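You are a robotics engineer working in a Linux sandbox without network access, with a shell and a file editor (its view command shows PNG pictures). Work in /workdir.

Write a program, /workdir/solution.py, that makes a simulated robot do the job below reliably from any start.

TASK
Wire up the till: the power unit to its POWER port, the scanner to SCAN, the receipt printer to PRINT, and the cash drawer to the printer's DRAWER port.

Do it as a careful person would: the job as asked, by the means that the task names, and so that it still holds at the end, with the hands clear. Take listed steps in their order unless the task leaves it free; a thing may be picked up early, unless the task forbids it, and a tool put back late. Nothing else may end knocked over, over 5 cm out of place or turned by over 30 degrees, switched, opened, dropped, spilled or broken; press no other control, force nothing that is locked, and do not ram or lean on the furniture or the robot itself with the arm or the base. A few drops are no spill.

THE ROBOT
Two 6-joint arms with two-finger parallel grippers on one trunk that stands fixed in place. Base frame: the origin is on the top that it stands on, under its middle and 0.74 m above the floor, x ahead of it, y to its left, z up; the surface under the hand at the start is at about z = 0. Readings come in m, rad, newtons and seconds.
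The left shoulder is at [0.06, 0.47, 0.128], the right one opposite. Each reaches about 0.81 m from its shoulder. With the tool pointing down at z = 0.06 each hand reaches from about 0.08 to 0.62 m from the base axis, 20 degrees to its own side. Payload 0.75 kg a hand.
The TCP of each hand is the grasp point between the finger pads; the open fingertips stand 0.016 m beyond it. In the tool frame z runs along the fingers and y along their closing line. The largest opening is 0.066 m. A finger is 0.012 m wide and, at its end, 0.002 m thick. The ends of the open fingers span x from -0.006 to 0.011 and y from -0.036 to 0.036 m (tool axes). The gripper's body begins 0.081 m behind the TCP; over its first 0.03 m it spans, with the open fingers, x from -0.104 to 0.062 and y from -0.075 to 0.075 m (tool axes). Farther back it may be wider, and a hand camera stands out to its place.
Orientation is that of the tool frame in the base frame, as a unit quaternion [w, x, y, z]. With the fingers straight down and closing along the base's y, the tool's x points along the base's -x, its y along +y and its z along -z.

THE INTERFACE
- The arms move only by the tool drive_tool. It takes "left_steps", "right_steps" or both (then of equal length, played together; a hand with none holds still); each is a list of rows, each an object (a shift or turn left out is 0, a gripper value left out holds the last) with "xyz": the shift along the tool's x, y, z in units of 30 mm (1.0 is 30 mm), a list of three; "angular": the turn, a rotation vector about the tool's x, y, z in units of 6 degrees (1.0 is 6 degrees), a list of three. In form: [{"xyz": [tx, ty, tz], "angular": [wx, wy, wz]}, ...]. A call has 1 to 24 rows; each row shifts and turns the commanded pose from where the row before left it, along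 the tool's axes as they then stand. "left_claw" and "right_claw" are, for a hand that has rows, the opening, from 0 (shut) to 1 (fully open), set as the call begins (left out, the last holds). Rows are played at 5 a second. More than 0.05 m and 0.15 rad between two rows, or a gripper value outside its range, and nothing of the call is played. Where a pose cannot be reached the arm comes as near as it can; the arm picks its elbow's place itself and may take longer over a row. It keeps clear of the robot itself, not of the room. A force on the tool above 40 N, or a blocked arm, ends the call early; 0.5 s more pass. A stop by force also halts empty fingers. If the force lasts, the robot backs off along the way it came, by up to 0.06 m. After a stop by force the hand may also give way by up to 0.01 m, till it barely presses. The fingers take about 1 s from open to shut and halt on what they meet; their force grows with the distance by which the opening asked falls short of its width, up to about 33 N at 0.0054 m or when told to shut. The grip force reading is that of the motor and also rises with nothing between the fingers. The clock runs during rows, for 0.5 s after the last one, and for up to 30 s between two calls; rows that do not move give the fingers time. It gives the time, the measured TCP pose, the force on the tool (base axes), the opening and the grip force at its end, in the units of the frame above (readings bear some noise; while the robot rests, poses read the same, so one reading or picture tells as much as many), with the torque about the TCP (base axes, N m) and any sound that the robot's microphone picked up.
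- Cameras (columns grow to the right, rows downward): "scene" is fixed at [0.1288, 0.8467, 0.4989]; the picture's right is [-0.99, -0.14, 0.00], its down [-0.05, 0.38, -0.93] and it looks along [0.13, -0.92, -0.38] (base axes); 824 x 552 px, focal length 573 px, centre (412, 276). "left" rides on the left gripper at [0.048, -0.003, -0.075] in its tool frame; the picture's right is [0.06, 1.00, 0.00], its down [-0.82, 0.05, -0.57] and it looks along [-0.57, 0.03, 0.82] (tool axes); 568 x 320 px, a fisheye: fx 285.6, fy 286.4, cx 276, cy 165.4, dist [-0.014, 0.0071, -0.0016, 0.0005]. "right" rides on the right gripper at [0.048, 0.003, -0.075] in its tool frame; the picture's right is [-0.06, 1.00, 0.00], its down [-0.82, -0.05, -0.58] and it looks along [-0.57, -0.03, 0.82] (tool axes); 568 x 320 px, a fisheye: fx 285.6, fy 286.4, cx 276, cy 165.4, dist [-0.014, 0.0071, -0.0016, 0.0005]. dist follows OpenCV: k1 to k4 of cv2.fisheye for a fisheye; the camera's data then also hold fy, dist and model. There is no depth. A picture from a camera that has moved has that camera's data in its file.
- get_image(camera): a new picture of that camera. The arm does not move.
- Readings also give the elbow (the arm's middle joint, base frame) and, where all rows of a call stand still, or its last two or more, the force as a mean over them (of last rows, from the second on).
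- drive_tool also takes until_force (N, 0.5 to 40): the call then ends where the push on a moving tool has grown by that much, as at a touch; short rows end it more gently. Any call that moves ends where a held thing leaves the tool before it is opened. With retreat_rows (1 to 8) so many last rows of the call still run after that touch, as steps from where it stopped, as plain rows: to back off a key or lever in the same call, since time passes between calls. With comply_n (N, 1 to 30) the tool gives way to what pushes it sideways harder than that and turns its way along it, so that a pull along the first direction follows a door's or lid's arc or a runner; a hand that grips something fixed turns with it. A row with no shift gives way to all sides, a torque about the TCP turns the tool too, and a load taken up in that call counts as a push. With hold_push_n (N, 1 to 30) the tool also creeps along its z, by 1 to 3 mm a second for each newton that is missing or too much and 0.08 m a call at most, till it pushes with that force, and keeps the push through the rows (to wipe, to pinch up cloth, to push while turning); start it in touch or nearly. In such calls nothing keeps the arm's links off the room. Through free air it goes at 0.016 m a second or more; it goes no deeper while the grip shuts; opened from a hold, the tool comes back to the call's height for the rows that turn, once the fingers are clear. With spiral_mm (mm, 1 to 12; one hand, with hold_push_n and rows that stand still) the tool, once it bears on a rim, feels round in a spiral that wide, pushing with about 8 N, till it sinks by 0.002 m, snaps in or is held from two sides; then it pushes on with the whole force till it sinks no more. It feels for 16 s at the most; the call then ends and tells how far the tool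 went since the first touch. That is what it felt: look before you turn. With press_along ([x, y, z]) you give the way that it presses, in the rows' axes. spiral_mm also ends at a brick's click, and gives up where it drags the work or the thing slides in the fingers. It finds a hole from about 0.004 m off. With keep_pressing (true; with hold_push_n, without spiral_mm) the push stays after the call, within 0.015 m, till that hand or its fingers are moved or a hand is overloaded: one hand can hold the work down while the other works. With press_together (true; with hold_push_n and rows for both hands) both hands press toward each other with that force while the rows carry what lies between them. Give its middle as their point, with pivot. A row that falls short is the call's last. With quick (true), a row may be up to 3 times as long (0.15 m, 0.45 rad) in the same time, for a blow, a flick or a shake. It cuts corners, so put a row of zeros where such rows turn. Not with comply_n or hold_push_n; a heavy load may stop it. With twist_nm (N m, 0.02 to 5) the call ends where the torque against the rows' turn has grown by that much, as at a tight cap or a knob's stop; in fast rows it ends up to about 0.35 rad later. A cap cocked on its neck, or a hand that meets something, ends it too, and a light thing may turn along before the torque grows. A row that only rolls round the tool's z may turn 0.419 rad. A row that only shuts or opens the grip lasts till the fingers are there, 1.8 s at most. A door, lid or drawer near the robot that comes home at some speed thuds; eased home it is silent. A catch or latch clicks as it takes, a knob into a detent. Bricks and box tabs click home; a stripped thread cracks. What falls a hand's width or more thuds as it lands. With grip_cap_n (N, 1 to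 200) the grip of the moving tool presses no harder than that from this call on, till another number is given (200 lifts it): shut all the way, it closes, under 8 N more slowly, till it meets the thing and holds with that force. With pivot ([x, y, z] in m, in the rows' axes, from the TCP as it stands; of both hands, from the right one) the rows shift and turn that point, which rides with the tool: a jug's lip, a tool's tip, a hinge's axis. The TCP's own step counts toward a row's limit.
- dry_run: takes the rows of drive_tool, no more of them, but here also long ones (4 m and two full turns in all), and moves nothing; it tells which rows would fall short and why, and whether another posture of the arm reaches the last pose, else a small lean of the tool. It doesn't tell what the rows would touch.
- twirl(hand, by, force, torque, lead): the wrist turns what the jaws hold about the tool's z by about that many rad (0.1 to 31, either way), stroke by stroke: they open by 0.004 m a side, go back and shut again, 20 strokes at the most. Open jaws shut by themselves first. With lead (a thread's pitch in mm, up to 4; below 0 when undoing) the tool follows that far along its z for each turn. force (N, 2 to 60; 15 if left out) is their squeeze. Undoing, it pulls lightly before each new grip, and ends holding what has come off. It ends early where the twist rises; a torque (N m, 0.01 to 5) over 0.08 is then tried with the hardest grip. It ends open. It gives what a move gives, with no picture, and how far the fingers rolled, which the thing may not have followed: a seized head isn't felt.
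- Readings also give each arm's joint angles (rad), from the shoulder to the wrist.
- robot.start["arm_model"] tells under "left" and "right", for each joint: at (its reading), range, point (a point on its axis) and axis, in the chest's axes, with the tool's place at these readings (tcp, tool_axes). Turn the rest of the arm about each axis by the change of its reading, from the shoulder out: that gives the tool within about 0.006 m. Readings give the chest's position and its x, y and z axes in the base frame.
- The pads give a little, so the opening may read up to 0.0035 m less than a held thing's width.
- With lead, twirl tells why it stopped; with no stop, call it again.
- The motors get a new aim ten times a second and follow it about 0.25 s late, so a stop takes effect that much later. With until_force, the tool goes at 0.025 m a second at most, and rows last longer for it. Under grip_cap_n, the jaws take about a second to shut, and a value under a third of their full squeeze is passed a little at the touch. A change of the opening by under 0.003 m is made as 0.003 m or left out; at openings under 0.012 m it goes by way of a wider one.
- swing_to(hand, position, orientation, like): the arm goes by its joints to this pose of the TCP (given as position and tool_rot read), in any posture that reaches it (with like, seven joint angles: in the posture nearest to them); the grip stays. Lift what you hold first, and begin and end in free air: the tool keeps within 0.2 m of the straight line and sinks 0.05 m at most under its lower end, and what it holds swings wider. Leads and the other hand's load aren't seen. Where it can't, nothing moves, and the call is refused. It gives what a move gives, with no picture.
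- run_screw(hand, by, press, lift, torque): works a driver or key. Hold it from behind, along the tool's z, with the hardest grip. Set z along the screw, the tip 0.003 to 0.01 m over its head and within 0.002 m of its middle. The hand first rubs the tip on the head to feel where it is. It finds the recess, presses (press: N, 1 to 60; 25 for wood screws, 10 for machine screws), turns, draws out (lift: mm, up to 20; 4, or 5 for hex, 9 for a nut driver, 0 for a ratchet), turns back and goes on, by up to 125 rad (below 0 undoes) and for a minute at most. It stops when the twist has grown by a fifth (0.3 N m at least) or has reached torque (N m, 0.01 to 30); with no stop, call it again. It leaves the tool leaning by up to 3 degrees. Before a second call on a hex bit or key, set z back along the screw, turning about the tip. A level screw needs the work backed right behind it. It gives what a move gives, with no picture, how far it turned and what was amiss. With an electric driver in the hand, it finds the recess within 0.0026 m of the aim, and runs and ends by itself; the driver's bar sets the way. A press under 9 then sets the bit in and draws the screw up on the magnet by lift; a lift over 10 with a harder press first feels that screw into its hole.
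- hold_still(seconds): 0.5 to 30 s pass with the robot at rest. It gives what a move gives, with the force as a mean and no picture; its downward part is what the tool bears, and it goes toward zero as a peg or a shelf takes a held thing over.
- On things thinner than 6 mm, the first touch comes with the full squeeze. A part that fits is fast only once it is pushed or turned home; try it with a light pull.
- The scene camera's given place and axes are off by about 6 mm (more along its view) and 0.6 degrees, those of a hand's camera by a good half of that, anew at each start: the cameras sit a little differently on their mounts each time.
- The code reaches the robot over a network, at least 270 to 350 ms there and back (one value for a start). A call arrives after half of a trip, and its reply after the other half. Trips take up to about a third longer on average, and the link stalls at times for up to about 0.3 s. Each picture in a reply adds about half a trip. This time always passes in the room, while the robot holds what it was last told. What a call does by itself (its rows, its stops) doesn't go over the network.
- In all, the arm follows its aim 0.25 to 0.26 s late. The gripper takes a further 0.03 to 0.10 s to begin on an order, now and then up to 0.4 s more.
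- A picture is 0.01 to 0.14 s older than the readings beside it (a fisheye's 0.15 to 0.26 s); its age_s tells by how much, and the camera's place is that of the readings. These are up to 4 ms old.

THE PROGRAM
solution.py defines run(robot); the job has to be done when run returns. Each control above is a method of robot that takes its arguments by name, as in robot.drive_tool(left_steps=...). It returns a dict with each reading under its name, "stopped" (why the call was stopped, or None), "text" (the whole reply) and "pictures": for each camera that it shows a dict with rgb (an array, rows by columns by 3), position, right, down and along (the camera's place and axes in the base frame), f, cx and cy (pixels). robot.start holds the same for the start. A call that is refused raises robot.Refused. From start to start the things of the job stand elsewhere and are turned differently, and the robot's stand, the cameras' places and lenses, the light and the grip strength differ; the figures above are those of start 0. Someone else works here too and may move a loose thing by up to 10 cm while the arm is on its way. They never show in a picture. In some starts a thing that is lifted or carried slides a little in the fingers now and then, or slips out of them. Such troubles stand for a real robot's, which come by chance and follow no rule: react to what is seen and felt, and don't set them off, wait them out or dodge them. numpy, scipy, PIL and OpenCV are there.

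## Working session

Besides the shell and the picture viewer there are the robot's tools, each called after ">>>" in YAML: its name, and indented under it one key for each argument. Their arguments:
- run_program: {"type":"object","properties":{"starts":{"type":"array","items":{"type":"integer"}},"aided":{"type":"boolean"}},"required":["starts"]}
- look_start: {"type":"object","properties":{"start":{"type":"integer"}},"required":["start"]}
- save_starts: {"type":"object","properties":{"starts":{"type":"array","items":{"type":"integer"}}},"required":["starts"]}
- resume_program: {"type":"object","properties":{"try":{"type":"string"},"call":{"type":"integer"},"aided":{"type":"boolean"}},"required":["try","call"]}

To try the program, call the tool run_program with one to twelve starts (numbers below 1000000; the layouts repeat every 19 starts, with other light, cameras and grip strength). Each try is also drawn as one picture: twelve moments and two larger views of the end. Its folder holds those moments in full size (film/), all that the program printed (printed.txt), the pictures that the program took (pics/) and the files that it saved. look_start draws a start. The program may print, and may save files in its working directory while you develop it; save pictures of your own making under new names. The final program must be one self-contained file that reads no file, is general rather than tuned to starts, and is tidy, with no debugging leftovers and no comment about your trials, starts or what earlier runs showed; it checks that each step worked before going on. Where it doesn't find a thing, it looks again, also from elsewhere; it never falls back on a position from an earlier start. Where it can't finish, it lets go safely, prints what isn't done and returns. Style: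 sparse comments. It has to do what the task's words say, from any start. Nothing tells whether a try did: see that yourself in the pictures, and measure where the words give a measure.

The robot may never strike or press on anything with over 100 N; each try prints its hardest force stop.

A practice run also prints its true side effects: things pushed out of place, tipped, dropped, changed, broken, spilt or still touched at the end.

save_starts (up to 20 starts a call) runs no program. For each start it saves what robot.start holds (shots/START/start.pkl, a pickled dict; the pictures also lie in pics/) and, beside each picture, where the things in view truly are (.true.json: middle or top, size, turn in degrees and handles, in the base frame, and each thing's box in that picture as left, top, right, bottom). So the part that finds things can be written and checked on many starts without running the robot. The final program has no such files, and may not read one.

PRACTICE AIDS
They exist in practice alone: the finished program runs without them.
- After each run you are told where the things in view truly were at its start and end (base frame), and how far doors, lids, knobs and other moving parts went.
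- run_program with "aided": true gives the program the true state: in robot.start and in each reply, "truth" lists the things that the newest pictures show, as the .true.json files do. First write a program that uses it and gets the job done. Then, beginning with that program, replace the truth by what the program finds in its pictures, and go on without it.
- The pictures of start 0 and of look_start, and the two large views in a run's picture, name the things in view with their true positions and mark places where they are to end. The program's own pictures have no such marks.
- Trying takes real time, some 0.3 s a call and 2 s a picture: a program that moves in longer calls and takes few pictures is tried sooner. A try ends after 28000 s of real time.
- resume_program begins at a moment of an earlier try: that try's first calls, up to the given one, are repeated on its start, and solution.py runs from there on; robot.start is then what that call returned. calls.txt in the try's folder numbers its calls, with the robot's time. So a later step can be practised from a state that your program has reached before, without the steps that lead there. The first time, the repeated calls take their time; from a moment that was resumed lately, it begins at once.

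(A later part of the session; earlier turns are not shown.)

```bash
cd /workdir; cat src/a_geom.py src/b_face.py
```

```text
"""Wires up the till with two arms, guided by the hand cameras. Lengths in m unless marked."""
import functools
import itertools

import cv2
import numpy as np
from numpy.linalg import inv, norm
from scipy.spatial.transform import Rotation

# ---------------------------------------------------------------- geometry


def rot(axis, angle):
    c, s = np.cos(angle), np.sin(angle)
    i, j = (axis + 1) % 3, (axis + 2) % 3
    R = np.eye(3)
    R[i, i], R[i, j], R[j, i], R[j, j] = c, -s, s, c
    return R


def frame(R=np.eye(3), p=(0, 0, 0)):
    M = np.eye(4)
    M[:3, :3], M[:3, 3] = R, p
    return M


def shift(x=0.0, y=0.0, z=0.0):
    return frame(p=(x, y, z))


def apply(M, points):
    return np.asarray(points, float) @ M[:3, :3].T + M[:3, 3]


def from_vector(v):
    return frame(cv2.Rodrigues(np.array(v[3:6], float))[0], v[:3])


def to_vector(M):
    return np.r_[M[:3, 3], Rotation.from_matrix(M[:3, :3]).as_rotvec()]


def tool_pose(x, y, z, yaw=0.0, tilt=0.0, lean=0.0):
    """Fingers down, then tilted towards the heading `yaw` and leant about it (degrees)."""
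    R = rot(2, np.radians(yaw)) @ rot(0, np.radians(lean)) @ rot(1, -np.radians(tilt))
    return frame(R @ np.diag([-1.0, 1, -1]), (x, y, z))


def tool_numbers(M):
    yaw, lean, tilt = Rotation.from_matrix(M[:3, :3] @ np.diag([-1.0, 1, -1])).as_euler('ZXY', degrees=True)
    return np.r_[M[:3, 3], yaw, -tilt, lean]


def heading(M):
    return np.degrees(np.arctan2(M[1, 0], M[0, 0]))


def wrap(degrees):
    return (degrees + 180) % 360 - 180


def jacobian(f, v, step=1e-6):
    r = f(v)
    return r, np.stack([(f(v + step * e) - r) / step for e in np.eye(len(v))], -1)


# ---------------------------------------------------------------- pictures


def camera_pose(pic):
    u, _, v = np.linalg.svd(np.array([pic['right'], pic['down'], pic['along']]).T)
    return frame(u @ v, pic['position'])


def project(pic, X):
    r = np.hypot(X[..., 0], X[..., 1]) + 1e-12
    t = np.arctan2(r, X[..., 2])
    k, t2 = pic['dist'], t * t
    s = t * (1 + t2 * (k[0] + t2 * (k[1] + t2 * (k[2] + t2 * k[3])))) / r
    return np.stack([pic['cx'] + pic['f'] * s * X[..., 0], pic['cy'] + pic['fy'] * s * X[..., 1]], -1)


def sample(image, uv, how=cv2.INTER_LINEAR):
    uv = uv.astype('f4')
    return cv2.remap(image, uv[..., 0], uv[..., 1], how)


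def blur(image, sigma):
    return cv2.GaussianBlur(image, (0, 0), sigma)


# ---------------------------------------------------------------- the devices' faces
# Row frame: origin at the SCAN port, x into the devices, y to the left, z up.


def arc(x, y, a, b, start, end):
    t = np.radians(np.linspace(start, end, 13))
    return list(zip(x + a * np.cos(t), y + b * np.sin(t)))


CAP = 688
GLYPHS = {
    ' ': (278, []),
    'A': (722, [[(75, 0), (345, CAP), (377, CAP), (647, 0)], [(190, 230), (532, 230)]]),
    'C': (722, [arc(378, 344, 265, 296, 32, 328)]),
    'D': (722, [[(140, 55), (140, 633)] + arc(340, 344, 268, 289, 90, -90) + [(140, 55)]]),
    'E': (667, [[(560, 633), (140, 633), (140, 55), (570, 55)], [(140, 350), (525, 350)]]),
    'H': (722, [[(140, 0), (140, CAP)], [(583, 0), (583, CAP)], [(140, 355), (583, 355)]]),
    'I': (278, [[(139, 0), (139, CAP)]]),
    'K': (722, [[(140, 0), (140, CAP)], [(590, CAP), (200, 300)], [(340, 390), (630, 0)]]),
    'L': (611, [[(140, CAP), (140, 55), (520, 55)]]),
    'N': (722, [[(130, 0), (130, CAP), (170, CAP), (555, 0), (590, 0), (590, CAP)]]),
    'O': (778, [arc(389, 344, 275, 296, 0, 180) + arc(389, 344, 275, 296, 180, 360)]),
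    'P': (667, [[(140, 0), (140, 633)] + arc(380, 465, 180, 168, 90, -90) + [(140, 297)]]),
    'R': (722, [[(140, 0), (140, 633)] + arc(410, 475, 185, 158, 90, -90) + [(140, 317)], [(400, 317), (610, 0)]]),
    'S': (667, [arc(333, 500, 205, 143, 15, 250) + arc(333, 195, 222, 150, 70, -165)]),
    'T': (611, [[(305, 0), (305, 633)], [(70, 633), (540, 633)]]),
    'U': (722, [[(132, CAP)] + arc(361, 270, 229, 222, 180, 360) + [(590, CAP)]]),
    'W': (944, [[(70, CAP), (255, 0), (472, CAP), (690, 0), (874, CAP)]]),
}

# In mm: place along the row, hole (height 0: round), dark housing, labels (text, y, z, width).
PORTS = {
    'OUT': (310, (6.5, 0), True, [('OUT', 0, 16, 25), ('POWER UNIT', 0, 32, 66)]),
    'SCANNER': (195, (13.5, 6), False, [('DATA', 0, 16, 32.6), ('SCANNER', 0, 32, 60.3)]),
    'POWER': (70, (6.5, 0), True, [('POWER', 0, 16, 41.8)]),
    'SCAN': (0, (13.5, 6), True, [('SCAN', 0, 16, 33.1), ('TILL', 0, 36.3, 32.8)]),
    'PRINT': (-70, (13.5, 6), True, [('PRINT', 0, 16, 41.6)]),
    'PRINTER': (-177, (13.5, 6), False, [('DATA', 0, 16, 32.6), ('RECEIPT PRINTER', -33, 48, 106.9)]),
    'DRAWER': (-243, (13, 9.5), False, [('DRAWER', 0, 16, 49.4)]),
    'LOCK': (-375, (13, 9.5), True, [('LOCK', 0, 16, 33.3), ('CASH DRAWER', -30, 36, 88.4)]),
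}
PORT_HEIGHT = 0.032
PLATE = (28.2, 20)
LEFT, RIGHT, TOP, BOTTOM, GRAIN = 55, -90, 60, -20, 0.5


@functools.lru_cache(None)
def drawing(port):
    """The expected look of the face round a port, and its cells (y, z, half width, half height)."""
    _, (width, height), dark, labels = PORTS[port]
    s = 4 / GRAIN
    image, cells = np.zeros((int((TOP - BOTTOM) * s), int((LEFT - RIGHT) * s)), 'u1'), []

    def pixel(y, z):
        return np.round(16 * (np.stack([LEFT - np.asarray(y), TOP - np.asarray(z)], -1) * s - 0.5)).astype('i4')

    def box(w, h, value):
        y, z = np.array([[1, 1, -1, -1], [1, -1, -1, 1]]) * [[w / 2 - 0.5 / s], [h / 2 - 0.5 / s]]
        cv2.fillConvexPoly(image, pixel(y, z), value, 8, 4)

    for text, y, z, w in labels:
        unit = w / sum(GLYPHS[c][0] for c in text)
        h, y, ink = CAP * unit, y + w / 2, np.zeros_like(image)
        for advance, strokes in map(GLYPHS.get, text):
            for stroke in map(np.array, strokes):
                line = pixel(y - stroke[:, 0] * unit, z + stroke[:, 1] * unit - h / 2)
                cv2.polylines(ink, [line], False, 255, round(122 * unit * s), 8, 4)
            if strokes:
                cells.append((y - advance * unit / 2, z, max(advance * unit / 2 + 1, 4), h / 2 + 1.5))
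            y -= advance * unit
        band = slice(round((TOP - z - h / 2) * s), round((TOP - z + h / 2) * s))
        image[band] |= ink[band]
    if dark:
        box(*PLATE, 255)
        cells += [(a * PLATE[0] / 2, b * (PLATE[1] / 2 - 1), 4.5, 4.5) for a in (1, -1) for b in (1, -1)]
        cells.append((0, PLATE[1] / 2, 6, 3.5))
    if height:
        box(width, height, 0 if dark else 255)
    else:
        cv2.circle(image, pixel(0, 0), int(16 * (width / 2 * s - 0.5)), 0 if dark else 255, -1, 8, 4)
    cells.append((0, 0, width / 2 + 3, (height or width) / 2 + 3))
    image = cv2.resize(image.astype('f4') / 255, None, fx=0.25, fy=0.25, interpolation=cv2.INTER_AREA)
    return (image if dark else 1 - image), cells


def head_on(pic, camera, x, ys, zs):
    """The picture as seen head-on in the upright plane at x, dithered so that no part is blank."""
    Y, Z = np.meshgrid(ys, zs)
    uv = project(pic, apply(inv(camera), np.stack([np.full_like(Y, x), Y, Z], -1)))
    dither = np.random.default_rng(0).uniform(-0.5, 0.5, Y.shape).astype('f4')
    return sample(pic['gray'], uv, cv2.INTER_CUBIC) + dither


def correlate(image, pattern):
    return np.clip(np.nan_to_num(cv2.matchTemplate(image, pattern, cv2.TM_CCOEFF_NORMED)), -1, 1)


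def match_cells(pic, camera, port, pad):
    """Finds a port's letters and corners within `pad` mm: (point, ray, weight matrix) for each."""
    origin = np.array([0, PORTS[port][0], 0]) / 1000
    seen = apply(inv(camera), origin)
    distance = norm(seen)
    if seen[2] < 0.41 * distance or distance > 0.42:
        return []
    pattern, cells = drawing(port)
    pixel = 1000 * distance / pic['f']
    pattern = blur(pattern, 0.9 * pixel / GRAIN / np.sqrt(max(-camera[0, 3] / distance, 0.3)))
    n, k = int(pad / GRAIN), int(2 / GRAIN)
    ys = LEFT - GRAIN * (np.arange(-n, pattern.shape[1] + n) + 0.5)
    zs = TOP - GRAIN * (np.arange(-n, pattern.shape[0] + n) + 0.5)
    image = head_on(pic, camera, 0, origin[1] + ys / 1000, zs / 1000)
    maps = []
    for y, z, a, b in cells:
        c0, c1, r0, r1 = (int(v / GRAIN) for v in (LEFT - y - a, LEFT - y + a, TOP - z - b, TOP - z + b))
        maps.append(correlate(image[r0:r1 + 2 * n, c0:c1 + 2 * n], pattern[r0:r1, c0:c1]))
    votes = blur((np.clip(2 * np.array(maps) - 1, 0, 1) ** 2).sum(0), 1.0)
    if votes.max() < (1.6 if pad > 5 else 0.8):
        return []
    r0, c0 = np.maximum(np.array(np.unravel_index(votes.argmax(), votes.shape)) - k, 0)
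    found = []
    for (y, z, _, _), scores in zip(cells, maps):
        w = scores[r0:r0 + 2 * k + 1, c0:c0 + 2 * k + 1]
        i, j = np.unravel_index(w.argmax(), w.shape)
        if w[i, j] < 0.78 or not (0 < i < w.shape[0] - 1 and 0 < j < w.shape[1] - 1):
            continue
        w = w[i - 1:i + 2, j - 1:j + 2]
        cross = (w[2, 0] + w[0, 2] - w[2, 2] - w[0, 0]) / 4
        curve = np.array([[2 * w[1, 1] - w[1, 2] - w[1, 0], cross], [cross, 2 * w[1, 1] - w[2, 1] - w[0, 1]]])
        if np.linalg.eigvalsh(curve)[0] < 1e-3:
            continue
        off = np.clip(inv(curve) @ [w[1, 2] - w[1, 0], w[2, 1] - w[0, 1]] / 2, -1, 1) + [c0 + j - n, r0 + i - n]
        point = origin + np.array([0, y, z]) / 1000
        ray = apply(inv(camera), point - np.r_[0, off] * GRAIN / 1000)
        spread = 0.02 * GRAIN ** 2 * (1.01 - w[1, 1]) * inv(curve) + (0.06 ** 2 + (0.12 * pixel) ** 2) * np.eye(2)
        found.append((point, ray, 1000 * np.linalg.cholesky(inv(spread)).T))
    return found


def locate_camera(pic, guess, pad, sigma):
    """The camera's pose in the row frame: (pose, information from the picture, good cells) or None."""
    prior, v = np.repeat(sigma, 3) ** -2.0, np.zeros(6)
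    for pad, slack in ((pad, 4), (4, 1), (2.5, 1)):
        found = [m for port in PORTS for m in match_cells(pic, guess @ from_vector(v), port, pad)]
        if len(found) < 4:
            return None
        points, rays, weights = map(np.array, zip(*found))

        def misses(v):
            camera = guess @ from_vector(v)
            d = rays @ camera[:3, :3].T
            hits = camera[:3, 3] - d * camera[0, 3] / d[:, :1]
            return np.einsum('nij,nj->ni', weights, (hits - points)[:, 1:]) / slack

        for _ in range(12):
            r, J = jacobian(misses, v)
            size = norm(r, axis=1)
            w = 1 / (1 + (size / max(2.0, 1.2 * np.median(size))) ** 2)
            information = np.einsum('n,nia,nib->ab', w, J, J)
            v = v - np.linalg.solve(information + np.diag(prior), np.einsum('n,nia,ni->a', w, J, r) + prior * v)
    return guess @ from_vector(v), information, int(np.sum(size < 3))


def search_till(pic, camera):
    """Like locate_camera, but knowing only the camera's rough pose in the base frame."""
    def sharpen(image):
        return blur(image, 0.9) - blur(image, 2.5)

    parts = []
    for port in ('POWER', 'SCAN', 'PRINT'):
        pattern = sharpen(cv2.resize(drawing(port)[0], None, fx=GRAIN, fy=GRAIN, interpolation=cv2.INTER_AREA))
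        for z, a, b in [(round(z), round(w / 2 + 3), 7) for _, _, z, w in PORTS[port][3]] + [(0, 17, 12)]:
            parts.append((pattern[TOP - z - b:TOP - z + b, LEFT - a:LEFT + a], 100 + PORTS[port][0] + a, z + b))
    (x, y, z), depth = camera[:3, 3], 0.25
    flat = head_on(pic, camera, x + depth, y + 0.3 - np.arange(600) / 1000, z + 0.1 - np.arange(600) / 1000)
    guesses = []
    for scale in np.exp(np.arange(*np.log([(0.25 - x) / depth, (0.47 - x) / depth]), 0.05)):
        for roll in np.radians((-6, -3, 0, 3, 6)):
            A = scale * rot(2, -roll)[:2, :2]
            image = sharpen(cv2.warpAffine(flat, np.c_[A, [300, 120 - 1000 * z] - A @ [300, 100]], (600, 150)))
            votes = np.zeros((200, 800), 'f4')
            for pattern, c, r in parts:
                m = np.maximum(correlate(image, pattern) - 0.45, 0) ** 2
                votes[r:r + m.shape[0], c:c + m.shape[1]] += cv2.dilate(m, np.ones((5, 7)))
            r, c = np.unravel_index(votes.argmax(), votes.shape)
            place = (-scale * depth, (c - 400) / 1000, z - 0.12 + r / 1000)
            guesses.append((votes[r, c], frame(rot(0, -roll) @ camera[:3, :3], place)))
    guesses.sort(key=lambda g: -g[0])
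    fits = [locate_camera(pic, guess, 8, (0.03, 0.07)) for _, guess in guesses[:4]]
    return max(filter(None, fits), key=lambda fit: fit[2], default=None)
```

```bash
cd /workdir; cat src/c_plug.py
```

```text
# ---------------------------------------------------------------- plugs
# Plug frame: origin in the middle of the body, x towards the tip, z up.
BODY, ROUNDING = np.array([0.030, 0.017, 0.015]), 0.003
TIP = {'red': 0.010, 'blue': 0.010, 'black': 0.010, 'yellow': 0.014}
LYING = BODY[2] / 2
HULL = np.array([np.array(corner) * (BODY / 2 - ROUNDING + ROUNDING * (rot(2, a) @ rot(1, -b))[:, 0])
                 for corner in itertools.product((1, -1), repeat=3)
                 for a, b in itertools.product(np.linspace(0, np.pi / 2, 5), repeat=2)])
BOX = HULL[::6]
STEM = BOX * (0.6, 0.3, 0.33) - (0.022, 0, 0)
NOSE = BOX * (0.4, 0.85, 0.5) + (0.02, 0, 0)


def likeness(rgb, colour):
    """From 0 to 1, in a picture balanced so that the counter is grey at 170."""
    r, g, b = np.moveaxis(rgb + 4.0, -1, 0)
    total = r + g + b
    if colour == 'red':
        return np.clip(((r - np.maximum(g, b)) / total - 0.05) / 0.13, 0, 1)
    if colour == 'yellow':
        return np.clip(((np.minimum(r, g) - b) / total - 0.06) / 0.11, 0, 1)
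    if colour == 'blue':
        return np.clip(((b - r) / total - 0.09) / 0.13, 0, 1)
    return np.clip(np.log(480 / total) / 1.5, 0, 1) * np.clip(2.5 - np.ptp(rgb, axis=-1) / (total / 3 + 30) / 0.2, 0, 1)


def silhouette(pic, M, *solids):
    """The pixels that convex solids cover, given in the frame M."""
    mask = np.zeros(pic['gray'].shape, 'u1')
    for points in solids:
        X = apply(inv(pic['camera']) @ M, points)
        if X[:, 2].min() > 0.02:
            cv2.fillConvexPoly(mask, cv2.convexHull(project(pic, X).round().astype('i4')), 1)
    return mask


def lead_cover(pic, colour):
    """How far each pixel shows a lead of this colour; shadows do not count as black."""
    like = likeness(pic['balanced'], colour).astype('f4')
    return np.clip((like - 0.55) / 0.2, 0, 1) if colour == 'black' else like


def finger_outline(side, gap):
    """Corners of a finger as the hand's camera sees it, in tool axes."""
    corners = np.array([(-22.4, 5.3, -45), (-0.6, -0.7, 15), (9.5, -0.6, 15), (20.9, 25.3, -42)]) / 1000
    return (corners + [0, gap / 2, 0]) * [1, side, 1]


def finger_mask(pic, camera_in_tool, gap):
    v, u = np.indices(pic['gray'].shape)
    mask = (np.hypot(u - pic['cx'], v - pic['cy']) > 1.07 * pic['f']).astype('u1')
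    for side in (1, -1):
        root = np.array([(0.0183, gap / 2 + 0.0194, -0.029), (0.027, gap / 2 + 0.032, -0.045), (0.03, 0.1, -0.06), (-0.04, 0.1, -0.1)])
        corners = np.vstack([finger_outline(side, gap)[:3], root * [1, side, 1]])
        border = np.vstack([np.linspace(a, b, 12) for a, b in zip(corners, np.roll(corners, -1, 0))])
        cv2.fillPoly(mask, [project(pic, apply(inv(camera_in_tool), border)).round().astype('i4')], 1)
    return cv2.dilate(mask, np.ones((5, 5), 'u1'))


def with_normals(pic, M, points, tangents):
    uv = project(pic, apply(M, points))
    t = project(pic, apply(M, points + 0.05 * tangents)) - uv
    return uv, t[:, ::-1] * [1, -1] / (norm(t, axis=1, keepdims=True) + 1e-12)


def plug_outline(pic, M, hull=HULL, step=0.0012):
    """Points on the silhouette of a plug at M in the camera's frame, their pixels and outward normals."""
    distance = norm(M[:3, 3])
    view = M[:3, 3] / distance
    across = np.cross([0, 1, 0], view)
    X = apply(M, hull)
    flat = X @ np.c_[across, np.cross(view, across)] / norm(across) / (X @ view)[:, None] * distance
    ring = cv2.convexHull(flat.astype('f4'), returnPoints=False)[:, 0]
    ring = np.r_[ring, ring[0]]
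    length = np.r_[0, np.cumsum(norm(np.diff(flat[ring], axis=0), axis=1))]
    before, points, after = (np.stack([np.interp((np.arange(0, length[-1], step) + d) % length[-1], length, v)
                                       for v in hull[ring].T], -1) for d in (-step / 3, 0, step / 3))
    uv, normals = with_normals(pic, M, points, after - before)
    normals *= np.sign(((uv - uv.mean(0)) * normals).sum(1))[:, None]
    stem = project(pic, apply(M, np.outer(np.linspace(-0.014, -0.045, 14), [1, 0, 0])))
    keep = norm(uv[:, None] - stem, axis=-1).min(1) > 0.0048 * pic['f'] / distance
    keep &= (sample(pic['free'], uv[None], cv2.INTER_NEAREST)[0] > 0)
    return points[keep], uv[keep], normals[keep]


def find_edges(image, uv, normals, reach, colour):
    """Where the colour ends along each normal, and how surely."""
    t = np.arange(-reach - 3, reach + 3.01, 0.5)
    along = normals[:, ::-1] * [-1, 1]
    profile = sum(sample(image, (uv + k * along)[:, None] + t[:, None] * normals[:, None]) for k in (-1, 0, 1)) / 3
    like = likeness(profile, colour)
    score = (norm(profile[:, 8:-4] - profile[:, 4:-8], axis=-1) * like[:, 2:-10]
             * np.clip(like[:, 2:-10] - like[:, 10:-2], 0, 1) * np.exp(-0.5 * (t[6:-6] / (reach + 1)) ** 2))
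    i, k = np.arange(len(uv)), score.argmax(1)
    window = profile[i[:, None], k[:, None] + np.arange(2, 11)]
    step = window[:, 0] - window[:, -1]
    contrast = norm(step, axis=1)
    inside = np.clip(np.einsum('nkc,nc->nk', window - window[:, -1:], step) / (contrast[:, None] ** 2 + 1e-6), 0, 1)
    edges = uv + (t[k + 2] + 0.5 * (inside.sum(1) - 0.5))[:, None] * normals
    return edges, (score[i, k] > 5) * np.clip(contrast / 50, 0, 1)


def fit_outline(pic, guess, sigma, outline, colour, reaches):
    """Moves a thing (pose in the camera's frame) onto its edges: (pose, length of the outline that fits, share)."""
    prior, v = np.array(sigma, float) ** -2, np.zeros(6)
    for reach in reaches:
        points, uv, normals = outline(pic, guess @ from_vector(v))
        if len(points) < 8:
            return guess, 0, 0.0
        edges, sure = find_edges(pic['balanced'], uv, normals, reach, colour)

        def misses(v):
            return ((project(pic, apply(guess @ from_vector(v), points)) - edges) * normals).sum(1)

        for _ in range(3):
            r, J = jacobian(misses, v)
            w = sure / (1 + (r / (0.3 * reach)) ** 2) ** 2 / (0.4 * reach) ** 2
            v = v - np.linalg.solve(J.T * w @ J + np.diag(prior), J.T * w @ r + prior * v)
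    good = (abs(misses(v)) < 1) & (sure > 0.2)
    return guess @ from_vector(v), int(good.sum()), good.mean()


def from_above(pic, xs, ys, z):
    """Pixels of a level grid, and which of them the camera sees well."""
    X, Y = np.meshgrid(xs, ys, indexing='ij')
    points = np.stack([X, Y, np.full_like(X, z)], -1)
    uv = project(pic, apply(inv(pic['camera']), points))
    distance = norm(points - pic['camera'][:3, 3], axis=-1)
    return uv, (sample(pic['free'], uv, cv2.INTER_NEAREST) > 0) & (distance < min(0.5, 2.6 * pic['camera'][2, 3]))


def stem_contrast(pic, like, M):
    """How clearly the strain relief stands out behind a plug at M; None if it is hidden."""
    X = inv(pic['camera']) @ M
    axis = apply(X, np.outer(np.linspace(-0.020, -0.030, 8), [1, 0, 0]))
    across = np.cross(X[:3, 0], X[:3, 3])
    uv = project(pic, axis + np.array([0, -0.0058, 0.0058])[:, None, None] * across / norm(across))
    seen = sample(pic['free'], uv, cv2.INTER_NEAREST).all(0)
    middle, left, right = sample(like, uv)[:, seen]
    return np.mean(middle - 0.7 * np.minimum(left, right) - 0.3 * np.maximum(left, right)) if seen.sum() > 2 else None


def best_cover(pic, like, place):
    """The lying plug near `place` whose body and strain relief cover the colour best: (overlap, pose)."""
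    to_camera = inv(pic['camera'])
    centre = apply(to_camera, place)
    pixel = norm(centre) / pic['f']
    half, play = int(0.036 / pixel), int(0.008 / pixel)
    corner = project(pic, centre).round() - half
    grid = corner - play + np.stack(np.meshgrid(*[np.arange(2 * (half + play) + 1)] * 2), -1)
    free = sample(pic['free'], grid, cv2.INTER_NEAREST).astype('f4')
    seen = sample(like, grid, cv2.INTER_NEAREST) * free
    tries = []
    for angle in np.radians(np.arange(0, 360, 10)):
        M = frame(rot(2, angle), place)
        body, stem, tip = parts = np.zeros((3, 2 * half + 1, 2 * half + 1), 'u1')
        for part, points in zip(parts, (BOX, STEM, NOSE)):
            uv = project(pic, apply(to_camera @ M, points)) - corner
            cv2.fillConvexPoly(part, cv2.convexHull((16 * uv).astype('i4')), 1, 8, 4)
        wide = int(0.004 / pixel) * 2 + 1
        rim = cv2.dilate(body, np.ones((wide, wide), 'u1')) > (body | stem | tip)
        inside, tail, outside = (np.divide(*(cv2.matchTemplate(image, part.astype('f4'), cv2.TM_CCORR) + floor for image, floor
                                             in ((seen, 0), (free, 0.1 * part.sum() + 1)))) for part in (body, stem > body, rim))
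        score = inside + 0.4 * tail - outside
        r, c = np.unravel_index(score.argmax(), score.shape)
        tries.append((score[r, c], M, (c - play, r - play)))
    overlap, M, offset = max(tries, key=lambda t: t[0])
    rates = jacobian(lambda v: project(pic, apply(to_camera, place + np.r_[v, 0])), np.zeros(2))[1]
    return overlap, shift(*np.linalg.solve(rates, offset)) @ M


def fit_lying(pic, colour, guess):
    """A plug that lies flat or on its side about at `guess`: its level pose, and the share of its outline that fits."""
    fits = []
    for rolled in (0, 1):
        start = frame(rot(2, np.radians(heading(guess))), (*guess[:2, 3], BODY[2 - rolled] / 2))
        outline = functools.partial(plug_outline, hull=HULL[:, (0, 1 + rolled, 2 - rolled)])
        M, count, share = fit_outline(pic, inv(pic['camera']) @ start, (0.004, 0.004, 0.002, 0.03, 0.05, 0.2),
                                      outline, colour, (5, 3, 2, 2))
        fits.append((pic['camera'] @ M, share * min(1, count / 35) - 0.15 * rolled))
    return max(fits, key=lambda fit: fit[1])


def find_plugs(pic, colour, front, expected=None):
    """The plugs of a colour that lie in view before the devices; an expected one may be less distinct."""
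    xs, ys = np.arange(-0.06, front, 0.0015), np.arange(-0.62, 0.62, 0.0015)
    like = likeness(pic['balanced'], colour).astype('f4')
    uv, seen = from_above(pic, xs, ys, LYING)
    places, plugs = [], []
    for level in (0.75, 0.6, 0.42) if colour == 'black' else (0.5,):
        depth = 0.0015 * cv2.distanceTransform(((sample(like, uv) > level) & seen).astype('u1'), cv2.DIST_L2, 5)
        count, labels, stats, middles = cv2.connectedComponentsWithStats((depth > 0.0058).astype('u1'))
        places += [np.array([xs[0] + 0.0015 * middles[k, 1], ys[0] + 0.0015 * middles[k, 0], LYING]) for k in range(1, count)
                   if stats[k, 2:4].max() < 35 and depth[labels == k].max() < 0.018]
    for k, place in enumerate(places + ([] if expected is None else [np.r_[expected[:2, 3], LYING]])):
        if any(norm(M[:3, 3] - place) < 0.014 for M in plugs):
            continue
        overlap, guess = best_cover(pic, like, place)
        if overlap < 0.35:
            continue
        M = fit_lying(pic, colour, guess)[0]
        M = max(M, M @ frame(rot(2, np.pi)), key=lambda P: stem_contrast(pic, like, P) or 0.2)
        M, share = fit_lying(pic, colour, M)
        stem = stem_contrast(pic, like, M)
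        if share > (0.58 if k < len(places) else 0.4) and (stem or 0) > 0.28 and all(norm(P[:3, 3] - M[:3, 3]) > 0.014 for P in plugs):
            plugs.append(M)
    return plugs
```

```bash
cd /workdir; cat src/d_arm.py src/e_rig.py
```

```text
# ---------------------------------------------------------------- the arms
UPPER_ARM, FOREARM, HAND = np.array([0.05955, 0, 0.3]), 0.3, 0.1997
JOINT_LOW = np.array([-3.0, -1.75, 0.5, -2.95, 0.2, -2.98])
JOINT_HIGH = np.array([3.0, 1.18, 3.03, 2.95, 2.13, 2.98])
STIFFNESS = np.array([65, 250, 200, 70, 100, 50.0])
ERROR_SPREAD = np.array([15, 10, 10, 50, 20, 60, 3.5, 3.5, 3.5, 4, 4, 4]) / 1000
OPEN = 0.066

# Outline of the hand in tool axes (mm); the fingers' y is counted from their inner face.
FINGER = np.array([(-4, 2, 16), (8, 2, 16), (-11, 8, 0), (14, 8, 0), (-17, 14, -15), (20, 14, -15),
                   (-24, 20, -28), (26, 20, -28), (0, 22, -30), (-30, 26, -42), (32, 26, -42), (0, 27, -45),
                   (-22, 28, -60), (22, 28, -60)]) / 1000
PALM = np.array([(x, y, z) for y in range(-76, 77, 19) for x, z in ((-30, -100), (30, -100))]
                + [(x, y, -78) for y in range(-68, 69, 17) for x in (-20, 20)]
                + [(x, y, z) for y in (-22, 0, 22) for x, z in ((-112, -122), (-104, -108), (-95, -95), (-62, -110))]
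                + [(55, 0, -75), (63, 0, -87)]) / 1000


class Arm:
    """Kinematics of one arm, with what has been learnt of its errors."""

    def __init__(self, name, start):
        self.name = name
        self.side = 1 if name == 'right' else -1
        self.shoulder = np.array([0.06, -0.47 * self.side, 0.128])
        self.errors = np.zeros(12)
        self.read(start)
        self.aim = self.q.copy()
        self.slack = np.zeros(6)
        self.mount = inv(self.forward(self.q)) @ camera_pose(start['pictures'][name])
        self.eye = None
        self.held = None

    def read(self, reply):
        R = Rotation.from_quat(np.roll(reply[self.name + '_tool_rot'], -1)).as_matrix()
        self.q = self.inverse(frame(R, reply[self.name + '_position']))
        if self.q is None:
            self.q = np.delete(reply[self.name + '_joint angles'], 2)
        self.force = np.array(reply[self.name + '_ft_force'])
        self.gap = reply[self.name + '_finger_gap']

    def links(self, q):
        upper = rot(2, self.side * q[0]) @ rot(1, q[1])
        fore = upper @ rot(1, q[2])
        elbow = self.shoulder + upper @ UPPER_ARM
        wrist = elbow + FOREARM * fore[:, 2]
        R = fore @ rot(2, self.side * q[3]) @ rot(1, q[4]) @ rot(2, self.side * q[5])
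        return frame(R, wrist + HAND * R[:, 2]), wrist, elbow, self.shoulder + UPPER_ARM[2] * upper[:, 2]

    def forward(self, q):
        return self.links(q)[0]

    def inverse(self, M):
        w = M[:3, 3] - HAND * M[:3, 2] - self.shoulder
        r, d, upper = np.hypot(w[0], w[1]), norm(w), norm(UPPER_ARM)
        cosine = (upper ** 2 + d ** 2 - FOREARM ** 2) / (2 * upper * d)
        if abs(cosine) > 1:
            return None
        azimuth, a = np.arctan2(w[1], w[0]), np.arctan2(r, w[2]) - np.arccos(cosine)
        lift = a - np.arctan2(UPPER_ARM[0], UPPER_ARM[2])
        fore = np.arctan2(r - upper * np.sin(a), w[2] - upper * np.cos(a))
        W = (rot(2, azimuth) @ rot(1, fore)).T @ M[:3, :3]
        return np.array([self.side * azimuth, lift, fore - lift, self.side * np.arctan2(W[1, 2], W[0, 2]),
                         np.arccos(np.clip(W[2, 2], -1, 1)), self.side * np.arctan2(W[2, 1], -W[2, 0])])

    def tool(self, q=None):
        """Where the tool truly is, now or at other joint readings."""
        return self.forward((self.q if q is None else q) + self.errors[:6])

    def camera(self, q, errors):
        return self.forward(q + errors[:6]) @ self.mount @ from_vector(errors[6:])

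    def camera_in_tool(self):
        return self.mount @ from_vector(self.errors[6:])

    def rates(self, q):
        """The tool's shift and turn in base axes for each joint."""
        back = frame(self.forward(q)[:3, :3].T)
        return jacobian(lambda v: to_vector(self.forward(v) @ back), q)[1]

    def sticking(self):
        """How far each joint's aim can run ahead before the joint follows."""
        return np.array([4, 2 + 20 * norm((self.links(self.q)[1] - self.shoulder)[:2]), 7, 2.5, 2.2, 4]) / 1000

    def joints_for(self, M):
        """The joint readings that truly put the tool at M, or None."""
        q = self.inverse(M)
        if q is not None:
            q = q - self.errors[:6]
            if np.all(q > JOINT_LOW) and np.all(q < JOINT_HIGH):
                return q
        return None

    def line(self, start, goal, step):
        """Joint readings along a straight move of the tool, or None."""
        a, b = tool_numbers(start), tool_numbers(goal)
        count = int(max(norm(b[:3] - a[:3]) / step, norm(b[3:] - a[3:]) / (220 * step))) + 1
        path = [self.joints_for(tool_pose(*n)) for n in np.linspace(a, b, count + 1)]
        if any(q is None for q in path) or abs(np.diff(path, axis=0)).max() > 0.6:
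            return None
        return path[1:]

    def swing(self, a, b):
        """Joint readings evenly between a and b, close enough to be rows."""
        poses = [self.forward(q) for q in np.linspace(a, b, 7)]
        steps = np.array([to_vector(inv(A) @ B) for A, B in zip(poses, poses[1:])])
        count = int(6 * max(norm(steps[:, :3], axis=1).max() / 0.035, norm(steps[:, 3:], axis=1).max() / 0.13)) + 1
        return list(np.linspace(a, b, count + 1)[1:])

    def rows(self, start, path):
        poses = [self.forward(q) for q in [start] + list(path)]
        steps = [to_vector(inv(A) @ B) for A, B in zip(poses, poses[1:])]
        return [{'xyz': list(v[:3] / 0.03), 'angular': list(v[3:] / np.radians(6))} for v in steps]

    def shape(self, q, gap):
        """Balls that cover the arm: centres and radii. The hand's outline comes first."""
        M, wrist, elbow, top = self.links(q + self.errors[:6])
        finger = FINGER + [0, gap / 2, 0]
        hand = apply(M, np.vstack([finger, finger * [1, -1, 1], PALM]))
        fore = np.vstack([apply(M, [(0, 0, -0.125), (0, 0, -0.165)]), np.linspace(wrist, elbow, 7)])
        across = 0.045 * rot(2, self.side * q[0])[:, 1]
        beam = [top + across, top - across, elbow + across, elbow - across]
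        return np.vstack([hand, fore, beam]), np.r_[np.zeros(len(hand)), np.full(len(fore), 0.037), np.full(4, 0.013)]


# ---------------------------------------------------------------- moving and looking
# What stands on the counter, in the row frame (mm): x from, x to, y from, y to, height.
FURNITURE = np.array([
    (0, 130, 270, 350, 82), (0, 100, 153, 237, 80), (14, 90, 163, 227, 168),
    (0, 250, -110, 110, 78), (95, 250, -135, 135, 335),
    (0, 180, -275, -145, 96), (15, 160, -267, -153, 118), (0, 300, -498, -312, 92),
    (65, 400, 345, 700, 330), (-400, 400, 505, 800, 90), (-900, 900, -900, -660, 2000)]) / 1000
MAST = np.array([(0, 0, 0), (-0.27, 0, 0.5)])
PARKED = {'left': (0.23, 0.42, 0.24, -20), 'right': (0.30, -0.45, 0.22, 0)}
# Views of the faces for learning an arm's errors: row x and y, height, yaw, tilt, lean.
SURVEY = {
    'left': [(-0.10, -0.06, 0.08, -25, 25, 10), (-0.10, 0, 0.08, 25, 40, 0), (-0.12, 0, 0.10, 65, 25, 0),
             (-0.09, 0.195, 0.08, 15, 35, -15), (-0.07, 0.29, 0.08, 0, 22, 0), (-0.12, 0.15, 0.10, -65, 25, 0)],
    'right': [(-0.10, -0.03, 0.08, 25, 40, 0), (-0.12, -0.2, 0.10, 65, 25, 0), (-0.08, -0.177, 0.07, 0, 35, 15),
              (-0.06, -0.34, 0.07, 0, 35, 0), (-0.10, -0.243, 0.08, -20, 25, -15), (-0.12, -0.2, 0.10, -65, 25, 0)]}


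class Trouble(Exception):
    """A step did not work."""


class Rig:
    """Both arms in front of the devices: safe moves, pictures, and calibration."""

    def __init__(self, robot):
        self.robot = robot
        self.left, self.right = self.arms = Arm('left', robot.start), Arm('right', robot.start)
        self.row = shift(0.28, 0.075, PORT_HEIGHT)
        self.views = []
        self.whites = {}
        self.seated = {}
        self.snapped = False

    def port(self, name):
        return self.row @ shift(y=PORTS[name][0] / 1000)

    def clearance(self, arm, q, gap):
        """The arm's distance from the furniture, the hand's height, and its distance from the robot's body."""
        centres, radii = arm.shape(q, gap)
        x, y, _ = apply(inv(self.row), centres).T[:, :, None]
        plugs = [(-0.042, 0, PORTS[port][0] / 1000 - 0.009, PORTS[port][0] / 1000 + 0.009, 0.04) for port in self.seated]
        x0, x1, y0, y1, top = np.vstack([FURNITURE, *plugs]).T
        out = np.stack([np.maximum(x0 - x, x - x1), np.maximum(y0 - y, y - y1), centres[:, 2:] - top])
        room = (norm(np.maximum(out, 0), axis=0) + np.minimum(out.max(0), 0)).min(1) - radii
        hand = centres[radii == 0]
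        base = norm(hand - np.minimum(arm.shoulder, hand * [0, 0, 1] + [9, 9, 0]), axis=1).min() - 0.085
        mast = norm(centres - np.outer(np.clip(centres @ MAST[1] / (MAST[1] @ MAST[1]), 0, 1), MAST[1]), axis=1) - radii
        return np.array([room.min(), hand[:, 2].min(), min(base, mast.min() - 0.03)])

    def is_clear(self, arm, path, gap, room, floor):
        return path is not None and all(np.all(self.clearance(arm, q, gap) > (room, floor, 0)) for q in path)

    def accepts(self, arm, path):
        """Whether the robot itself would take this path; it is asked only near its own body."""
        if min(self.clearance(arm, q, OPEN)[2] for q in path) > 0.06:
            return True
        path = arm.swing(arm.aim, path[0]) + list(path)
        path = [path[round(i)] for i in np.linspace(len(path) - 1, 0, min(len(path), 24))[::-1]]
        try:
            return 'fall short' not in self.robot.dry_run(**{arm.name + '_steps': arm.rows(arm.aim, path)})['text']
        except self.robot.Refused:
            return False

    def play(self, arm, aims, gap=None, rest=1):
        """Sends the arm through these joint aims."""
        aims = [q for a, b in zip([arm.aim] + aims, aims) for q in arm.swing(a, b)] + [(aims or [arm.aim])[-1]] * rest
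        for i in range(0, len(aims), 24):
            order = {arm.name + '_steps': arm.rows(arm.aim, aims[i:i + 24])}
            if gap is not None:
                order[arm.name + '_claw'] = gap / OPEN
            try:
                reply = self.robot.drive_tool(**order)
            except self.robot.Refused as refusal:
                raise Trouble(f'a move was refused: {refusal}')
            self.snapped |= 'snap' in reply['text']
            band = arm.sticking()
            for q in aims[i:i + 24]:
                arm.slack, arm.aim = np.clip(arm.slack + q - arm.aim, -band, band), q
            for each in self.arms:
                each.read(reply)
            if reply['stopped'] or 'out of reach' in reply['text']:
                for each in self.arms if reply['stopped'] else [arm]:
                    each.aim, each.slack = each.q.copy(), np.zeros(6)
                raise Trouble(reply['stopped'] or 'a pose was out of reach')

    def glide(self, arm, goal, step=0.008):
        """A short straight move that allows for the joints' sticking."""
        path = arm.line(arm.tool(), goal, step)
        if path is None:
            raise Trouble('a pose was out of reach')
        change = path[-1] - arm.q
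        loosen = (arm.sticking() * np.sign(change) - arm.slack) * np.clip(abs(change) / 0.012, 0, 1)
        self.play(arm, [arm.aim + loosen + q - arm.q for q in path])

    def creep(self, arm, step, run_up=0.0):
        """Shifts the aim slowly; a run-up from behind first takes up the joints' sticking."""
        M = arm.forward(arm.aim)
        if run_up:
            poses = [shift(*step) @ shift(-run_up * part) @ M for part in (1, 1, 0.72, 0.5, 0.32, 0.18, 0.09, 0.04, 0)]
        else:
            poses = [shift(*step * part) @ M for part in (0.45, 0.75, 0.92, 1)]
        aims = [arm.inverse(P) for P in poses]
        if any(q is None for q in aims):
            raise Trouble('a pose was out of reach')
        self.play(arm, aims, rest=0)

    def route(self, arm, goal, gap=OPEN):
        """The legs of a free move to the tool pose `goal`, or None."""
        def escapes(q):
            found = [(0, [q])]
            for x, z in ((0, 0.05), (-0.05, 0.05), (0, 0.12), (-0.07, 0.12), (0, 0.2)):
                via = arm.joints_for(shift(x, 0, z) @ arm.tool(q))
                if via is not None and abs(via - q).max() < 1.5:
                    found.append((np.hypot(x, z), [q, via]))
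            return found

        end = arm.joints_for(goal)
        if end is None or not self.is_clear(arm, [end], gap, 0.004, 0.005):
            return None
        least = np.minimum(self.clearance(arm, arm.aim, gap), self.clearance(arm, end, gap)) - 0.002
        least = np.minimum(least, (0.018, 0.05, 0.01))
        hub = arm.joints_for(tool_pose(0.24, -0.14 * arm.side, 0.16, 30 * arm.side, 10))
        choices = [(a + b + c, up + middle + down[::-1]) for a, up in escapes(arm.aim) for b, down in escapes(end)
                   for c, middle in ((0, []), (0.3, [hub]))]
        asked = 0
        for _, stops in sorted(choices, key=lambda choice: choice[0]):
            legs = [arm.swing(a, b) for a, b in zip(stops, stops[1:])]
            if all(np.all(self.clearance(arm, q, gap) > least) for leg in legs for q in leg):
                if self.accepts(arm, sum(legs, [])):
                    return legs
                asked += 1
                if asked == 3:
                    break
        return None

    def travel(self, arm, goal, gap=OPEN):
        """Parks the other arm and makes a free move if there is a way."""
        self.park(self.left if arm is self.right else self.right)
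        legs = self.route(arm, goal, gap)
        if legs is None:
            return False
        if arm.gap > gap + 0.002:
            self.play(arm, [], gap, rest=3)
        for leg in legs:
            self.play(arm, leg, gap if leg is legs[-1] else None, rest=leg is legs[-1])
        if arm.gap < gap - 0.002:
            self.play(arm, [], gap, rest=3)
        return True

    def park(self, arm):
        goal = tool_pose(*PARKED[arm.name])
        if norm(arm.tool()[:3, 3] - goal[:3, 3]) > 0.04:
            for leg in self.route(arm, goal) or []:
                self.play(arm, leg, rest=0)

    def look(self, arm):
        pic = dict(self.robot.get_image(camera=arm.name)['pictures'][arm.name])
        q = arm.inverse(camera_pose(pic) @ inv(arm.mount))
        pic['q'] = arm.q if q is None else q
        pic['camera'] = arm.camera(pic['q'], arm.errors)
        pic['gray'] = pic['rgb'][..., :2].astype('f4').mean(-1)
        pic['free'] = 1 - finger_mask(pic, arm.camera_in_tool(), arm.gap)
        uv, seen = from_above(pic, np.arange(0.05, self.row[0, 3] - 0.01, 0.005), np.arange(-0.45, 0.45, 0.005), 0)
        counter = sample(pic['rgb'], uv)[seen].astype('f4')
        if len(counter) > 200:
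            self.whites[arm] = np.median(counter[counter.sum(1) >= np.median(counter.sum(1))], 0)
        white = self.whites.get(arm, np.percentile(pic['rgb'], 85, axis=(0, 1)))
        pic['balanced'] = blur(pic['rgb'] * (170 / white).astype('f4'), 0.6)
        return pic

    def learn(self, arm=None, pic=None, fit=None):
        """Adds a view of the faces, and fits the row's place and the arms' errors to all views."""
        if fit:
            spread = 2 * inv(fit[1] + np.diag(np.repeat([0.02, 0.06], 3) ** -2.0))
            spread += np.diag(np.repeat([0.0007, 0.003], 3) ** 2)
            self.views.append((arm, pic['q'], fit[0], np.linalg.cholesky(inv(spread)).T))

        def unpack(v):
            return frame(rot(2, v[3]), v[:3]), {self.left: v[4:16], self.right: v[16:]}

        def misses(v):
            row, errors = unpack(v)
            out = [weight @ to_vector(inv(row @ seen) @ a.camera(q, errors[a])) for a, q, seen, weight in self.views]
            out += [(errors[a][6:9] - a.eye) / 0.0007 for a in self.arms if a.eye is not None]
            out.append((v - np.r_[0.35, 0.05, PORT_HEIGHT, np.zeros(25)]) / np.r_[1, 1, 0.0005, 0.005, ERROR_SPREAD, ERROR_SPREAD])
            return np.concatenate(out)

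        v, n = np.r_[self.row[:3, 3], np.radians(heading(self.row)), self.left.errors, self.right.errors], 6 * len(self.views)
        for turn in range(6):
            r, J = jacobian(misses, v)
            w = np.ones(len(r))
            if turn > 1:
                w[:n] = np.repeat((1 + (r[:n].reshape(-1, 6) ** 2).sum(1) / 25) ** -0.5, 6)
            v = v - np.linalg.lstsq(J * w[:, None], r * w, rcond=None)[0]
        note('learn', (r[:n].reshape(-1, 6) ** 2).sum(1).round(), v[:4] * 1000)
        self.row, errors = unpack(v)
        for each in self.arms:
            each.errors = errors[each]

    def find_eye(self, arm, pics):
        """Measures where the camera sits against the open fingers, which stay dark in all pictures."""
        brightest = np.sort([pic['balanced'].mean(-1) for pic in pics], 0)[-2 if len(pics) > 5 else -1]
        points, tangents = [], []
        for side in (1, -1):
            corners = finger_outline(side, OPEN)
            for k, span in enumerate(((0.62, 0.97, 14), (0.15, 0.85, 8), (0.04, 0.3, 14))):
                points += list(corners[k] + np.outer(np.linspace(*span), corners[k + 1] - corners[k]))
                tangents += [side * (corners[k + 1] - corners[k])] * span[2]
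        points, tangents = np.array(points), np.array(tangents)
        M, _, share = fit_outline(dict(pics[0], balanced=np.dstack([brightest] * 3)), inv(arm.mount),
                                  (0.004, 0.004, 0.004, 0.002, 0.002, 0.002),
                                  lambda pic, M: (points, *with_normals(pic, M, points, tangents)), 'black', (24, 12, 6, 3, 2))
        if share > 0.7:
            arm.eye = to_vector(inv(arm.mount) @ inv(M))[:3]
            self.learn()

    def calibrate(self, arm):
        """Finds the till with this arm's camera, then learns the arm's errors from several views."""
        for y, z, yaw in ((0.08, 0.14, 5), (0.02, 0.12, 0), (0.13, 0.12, 0), (0.05, 0.17, 15), (-0.05, 0.13, 10)):
            if self.travel(arm, tool_pose(0.2, y - 0.04 * arm.side, z, yaw * arm.side, 25)):
                pic = self.look(arm)
                fit = search_till(pic, pic['camera'])
                if fit and fit[2] >= 18:
                    break
        else:
            raise Trouble('the till was not found')
        self.learn(arm, pic, fit)
        pics = [pic]
        for x, y, z, *angles in SURVEY[arm.name]:
            if self.travel(arm, tool_pose(self.row[0, 3] + x, self.row[1, 3] + y, z, *angles)):
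                pics.append(self.look(arm))
                fit = locate_camera(pics[-1], inv(self.row) @ pics[-1]['camera'], 20, (0.02, 0.06))
                if fit and fit[2] >= 14:
                    self.learn(arm, pics[-1], fit)
        self.find_eye(arm, pics)
```

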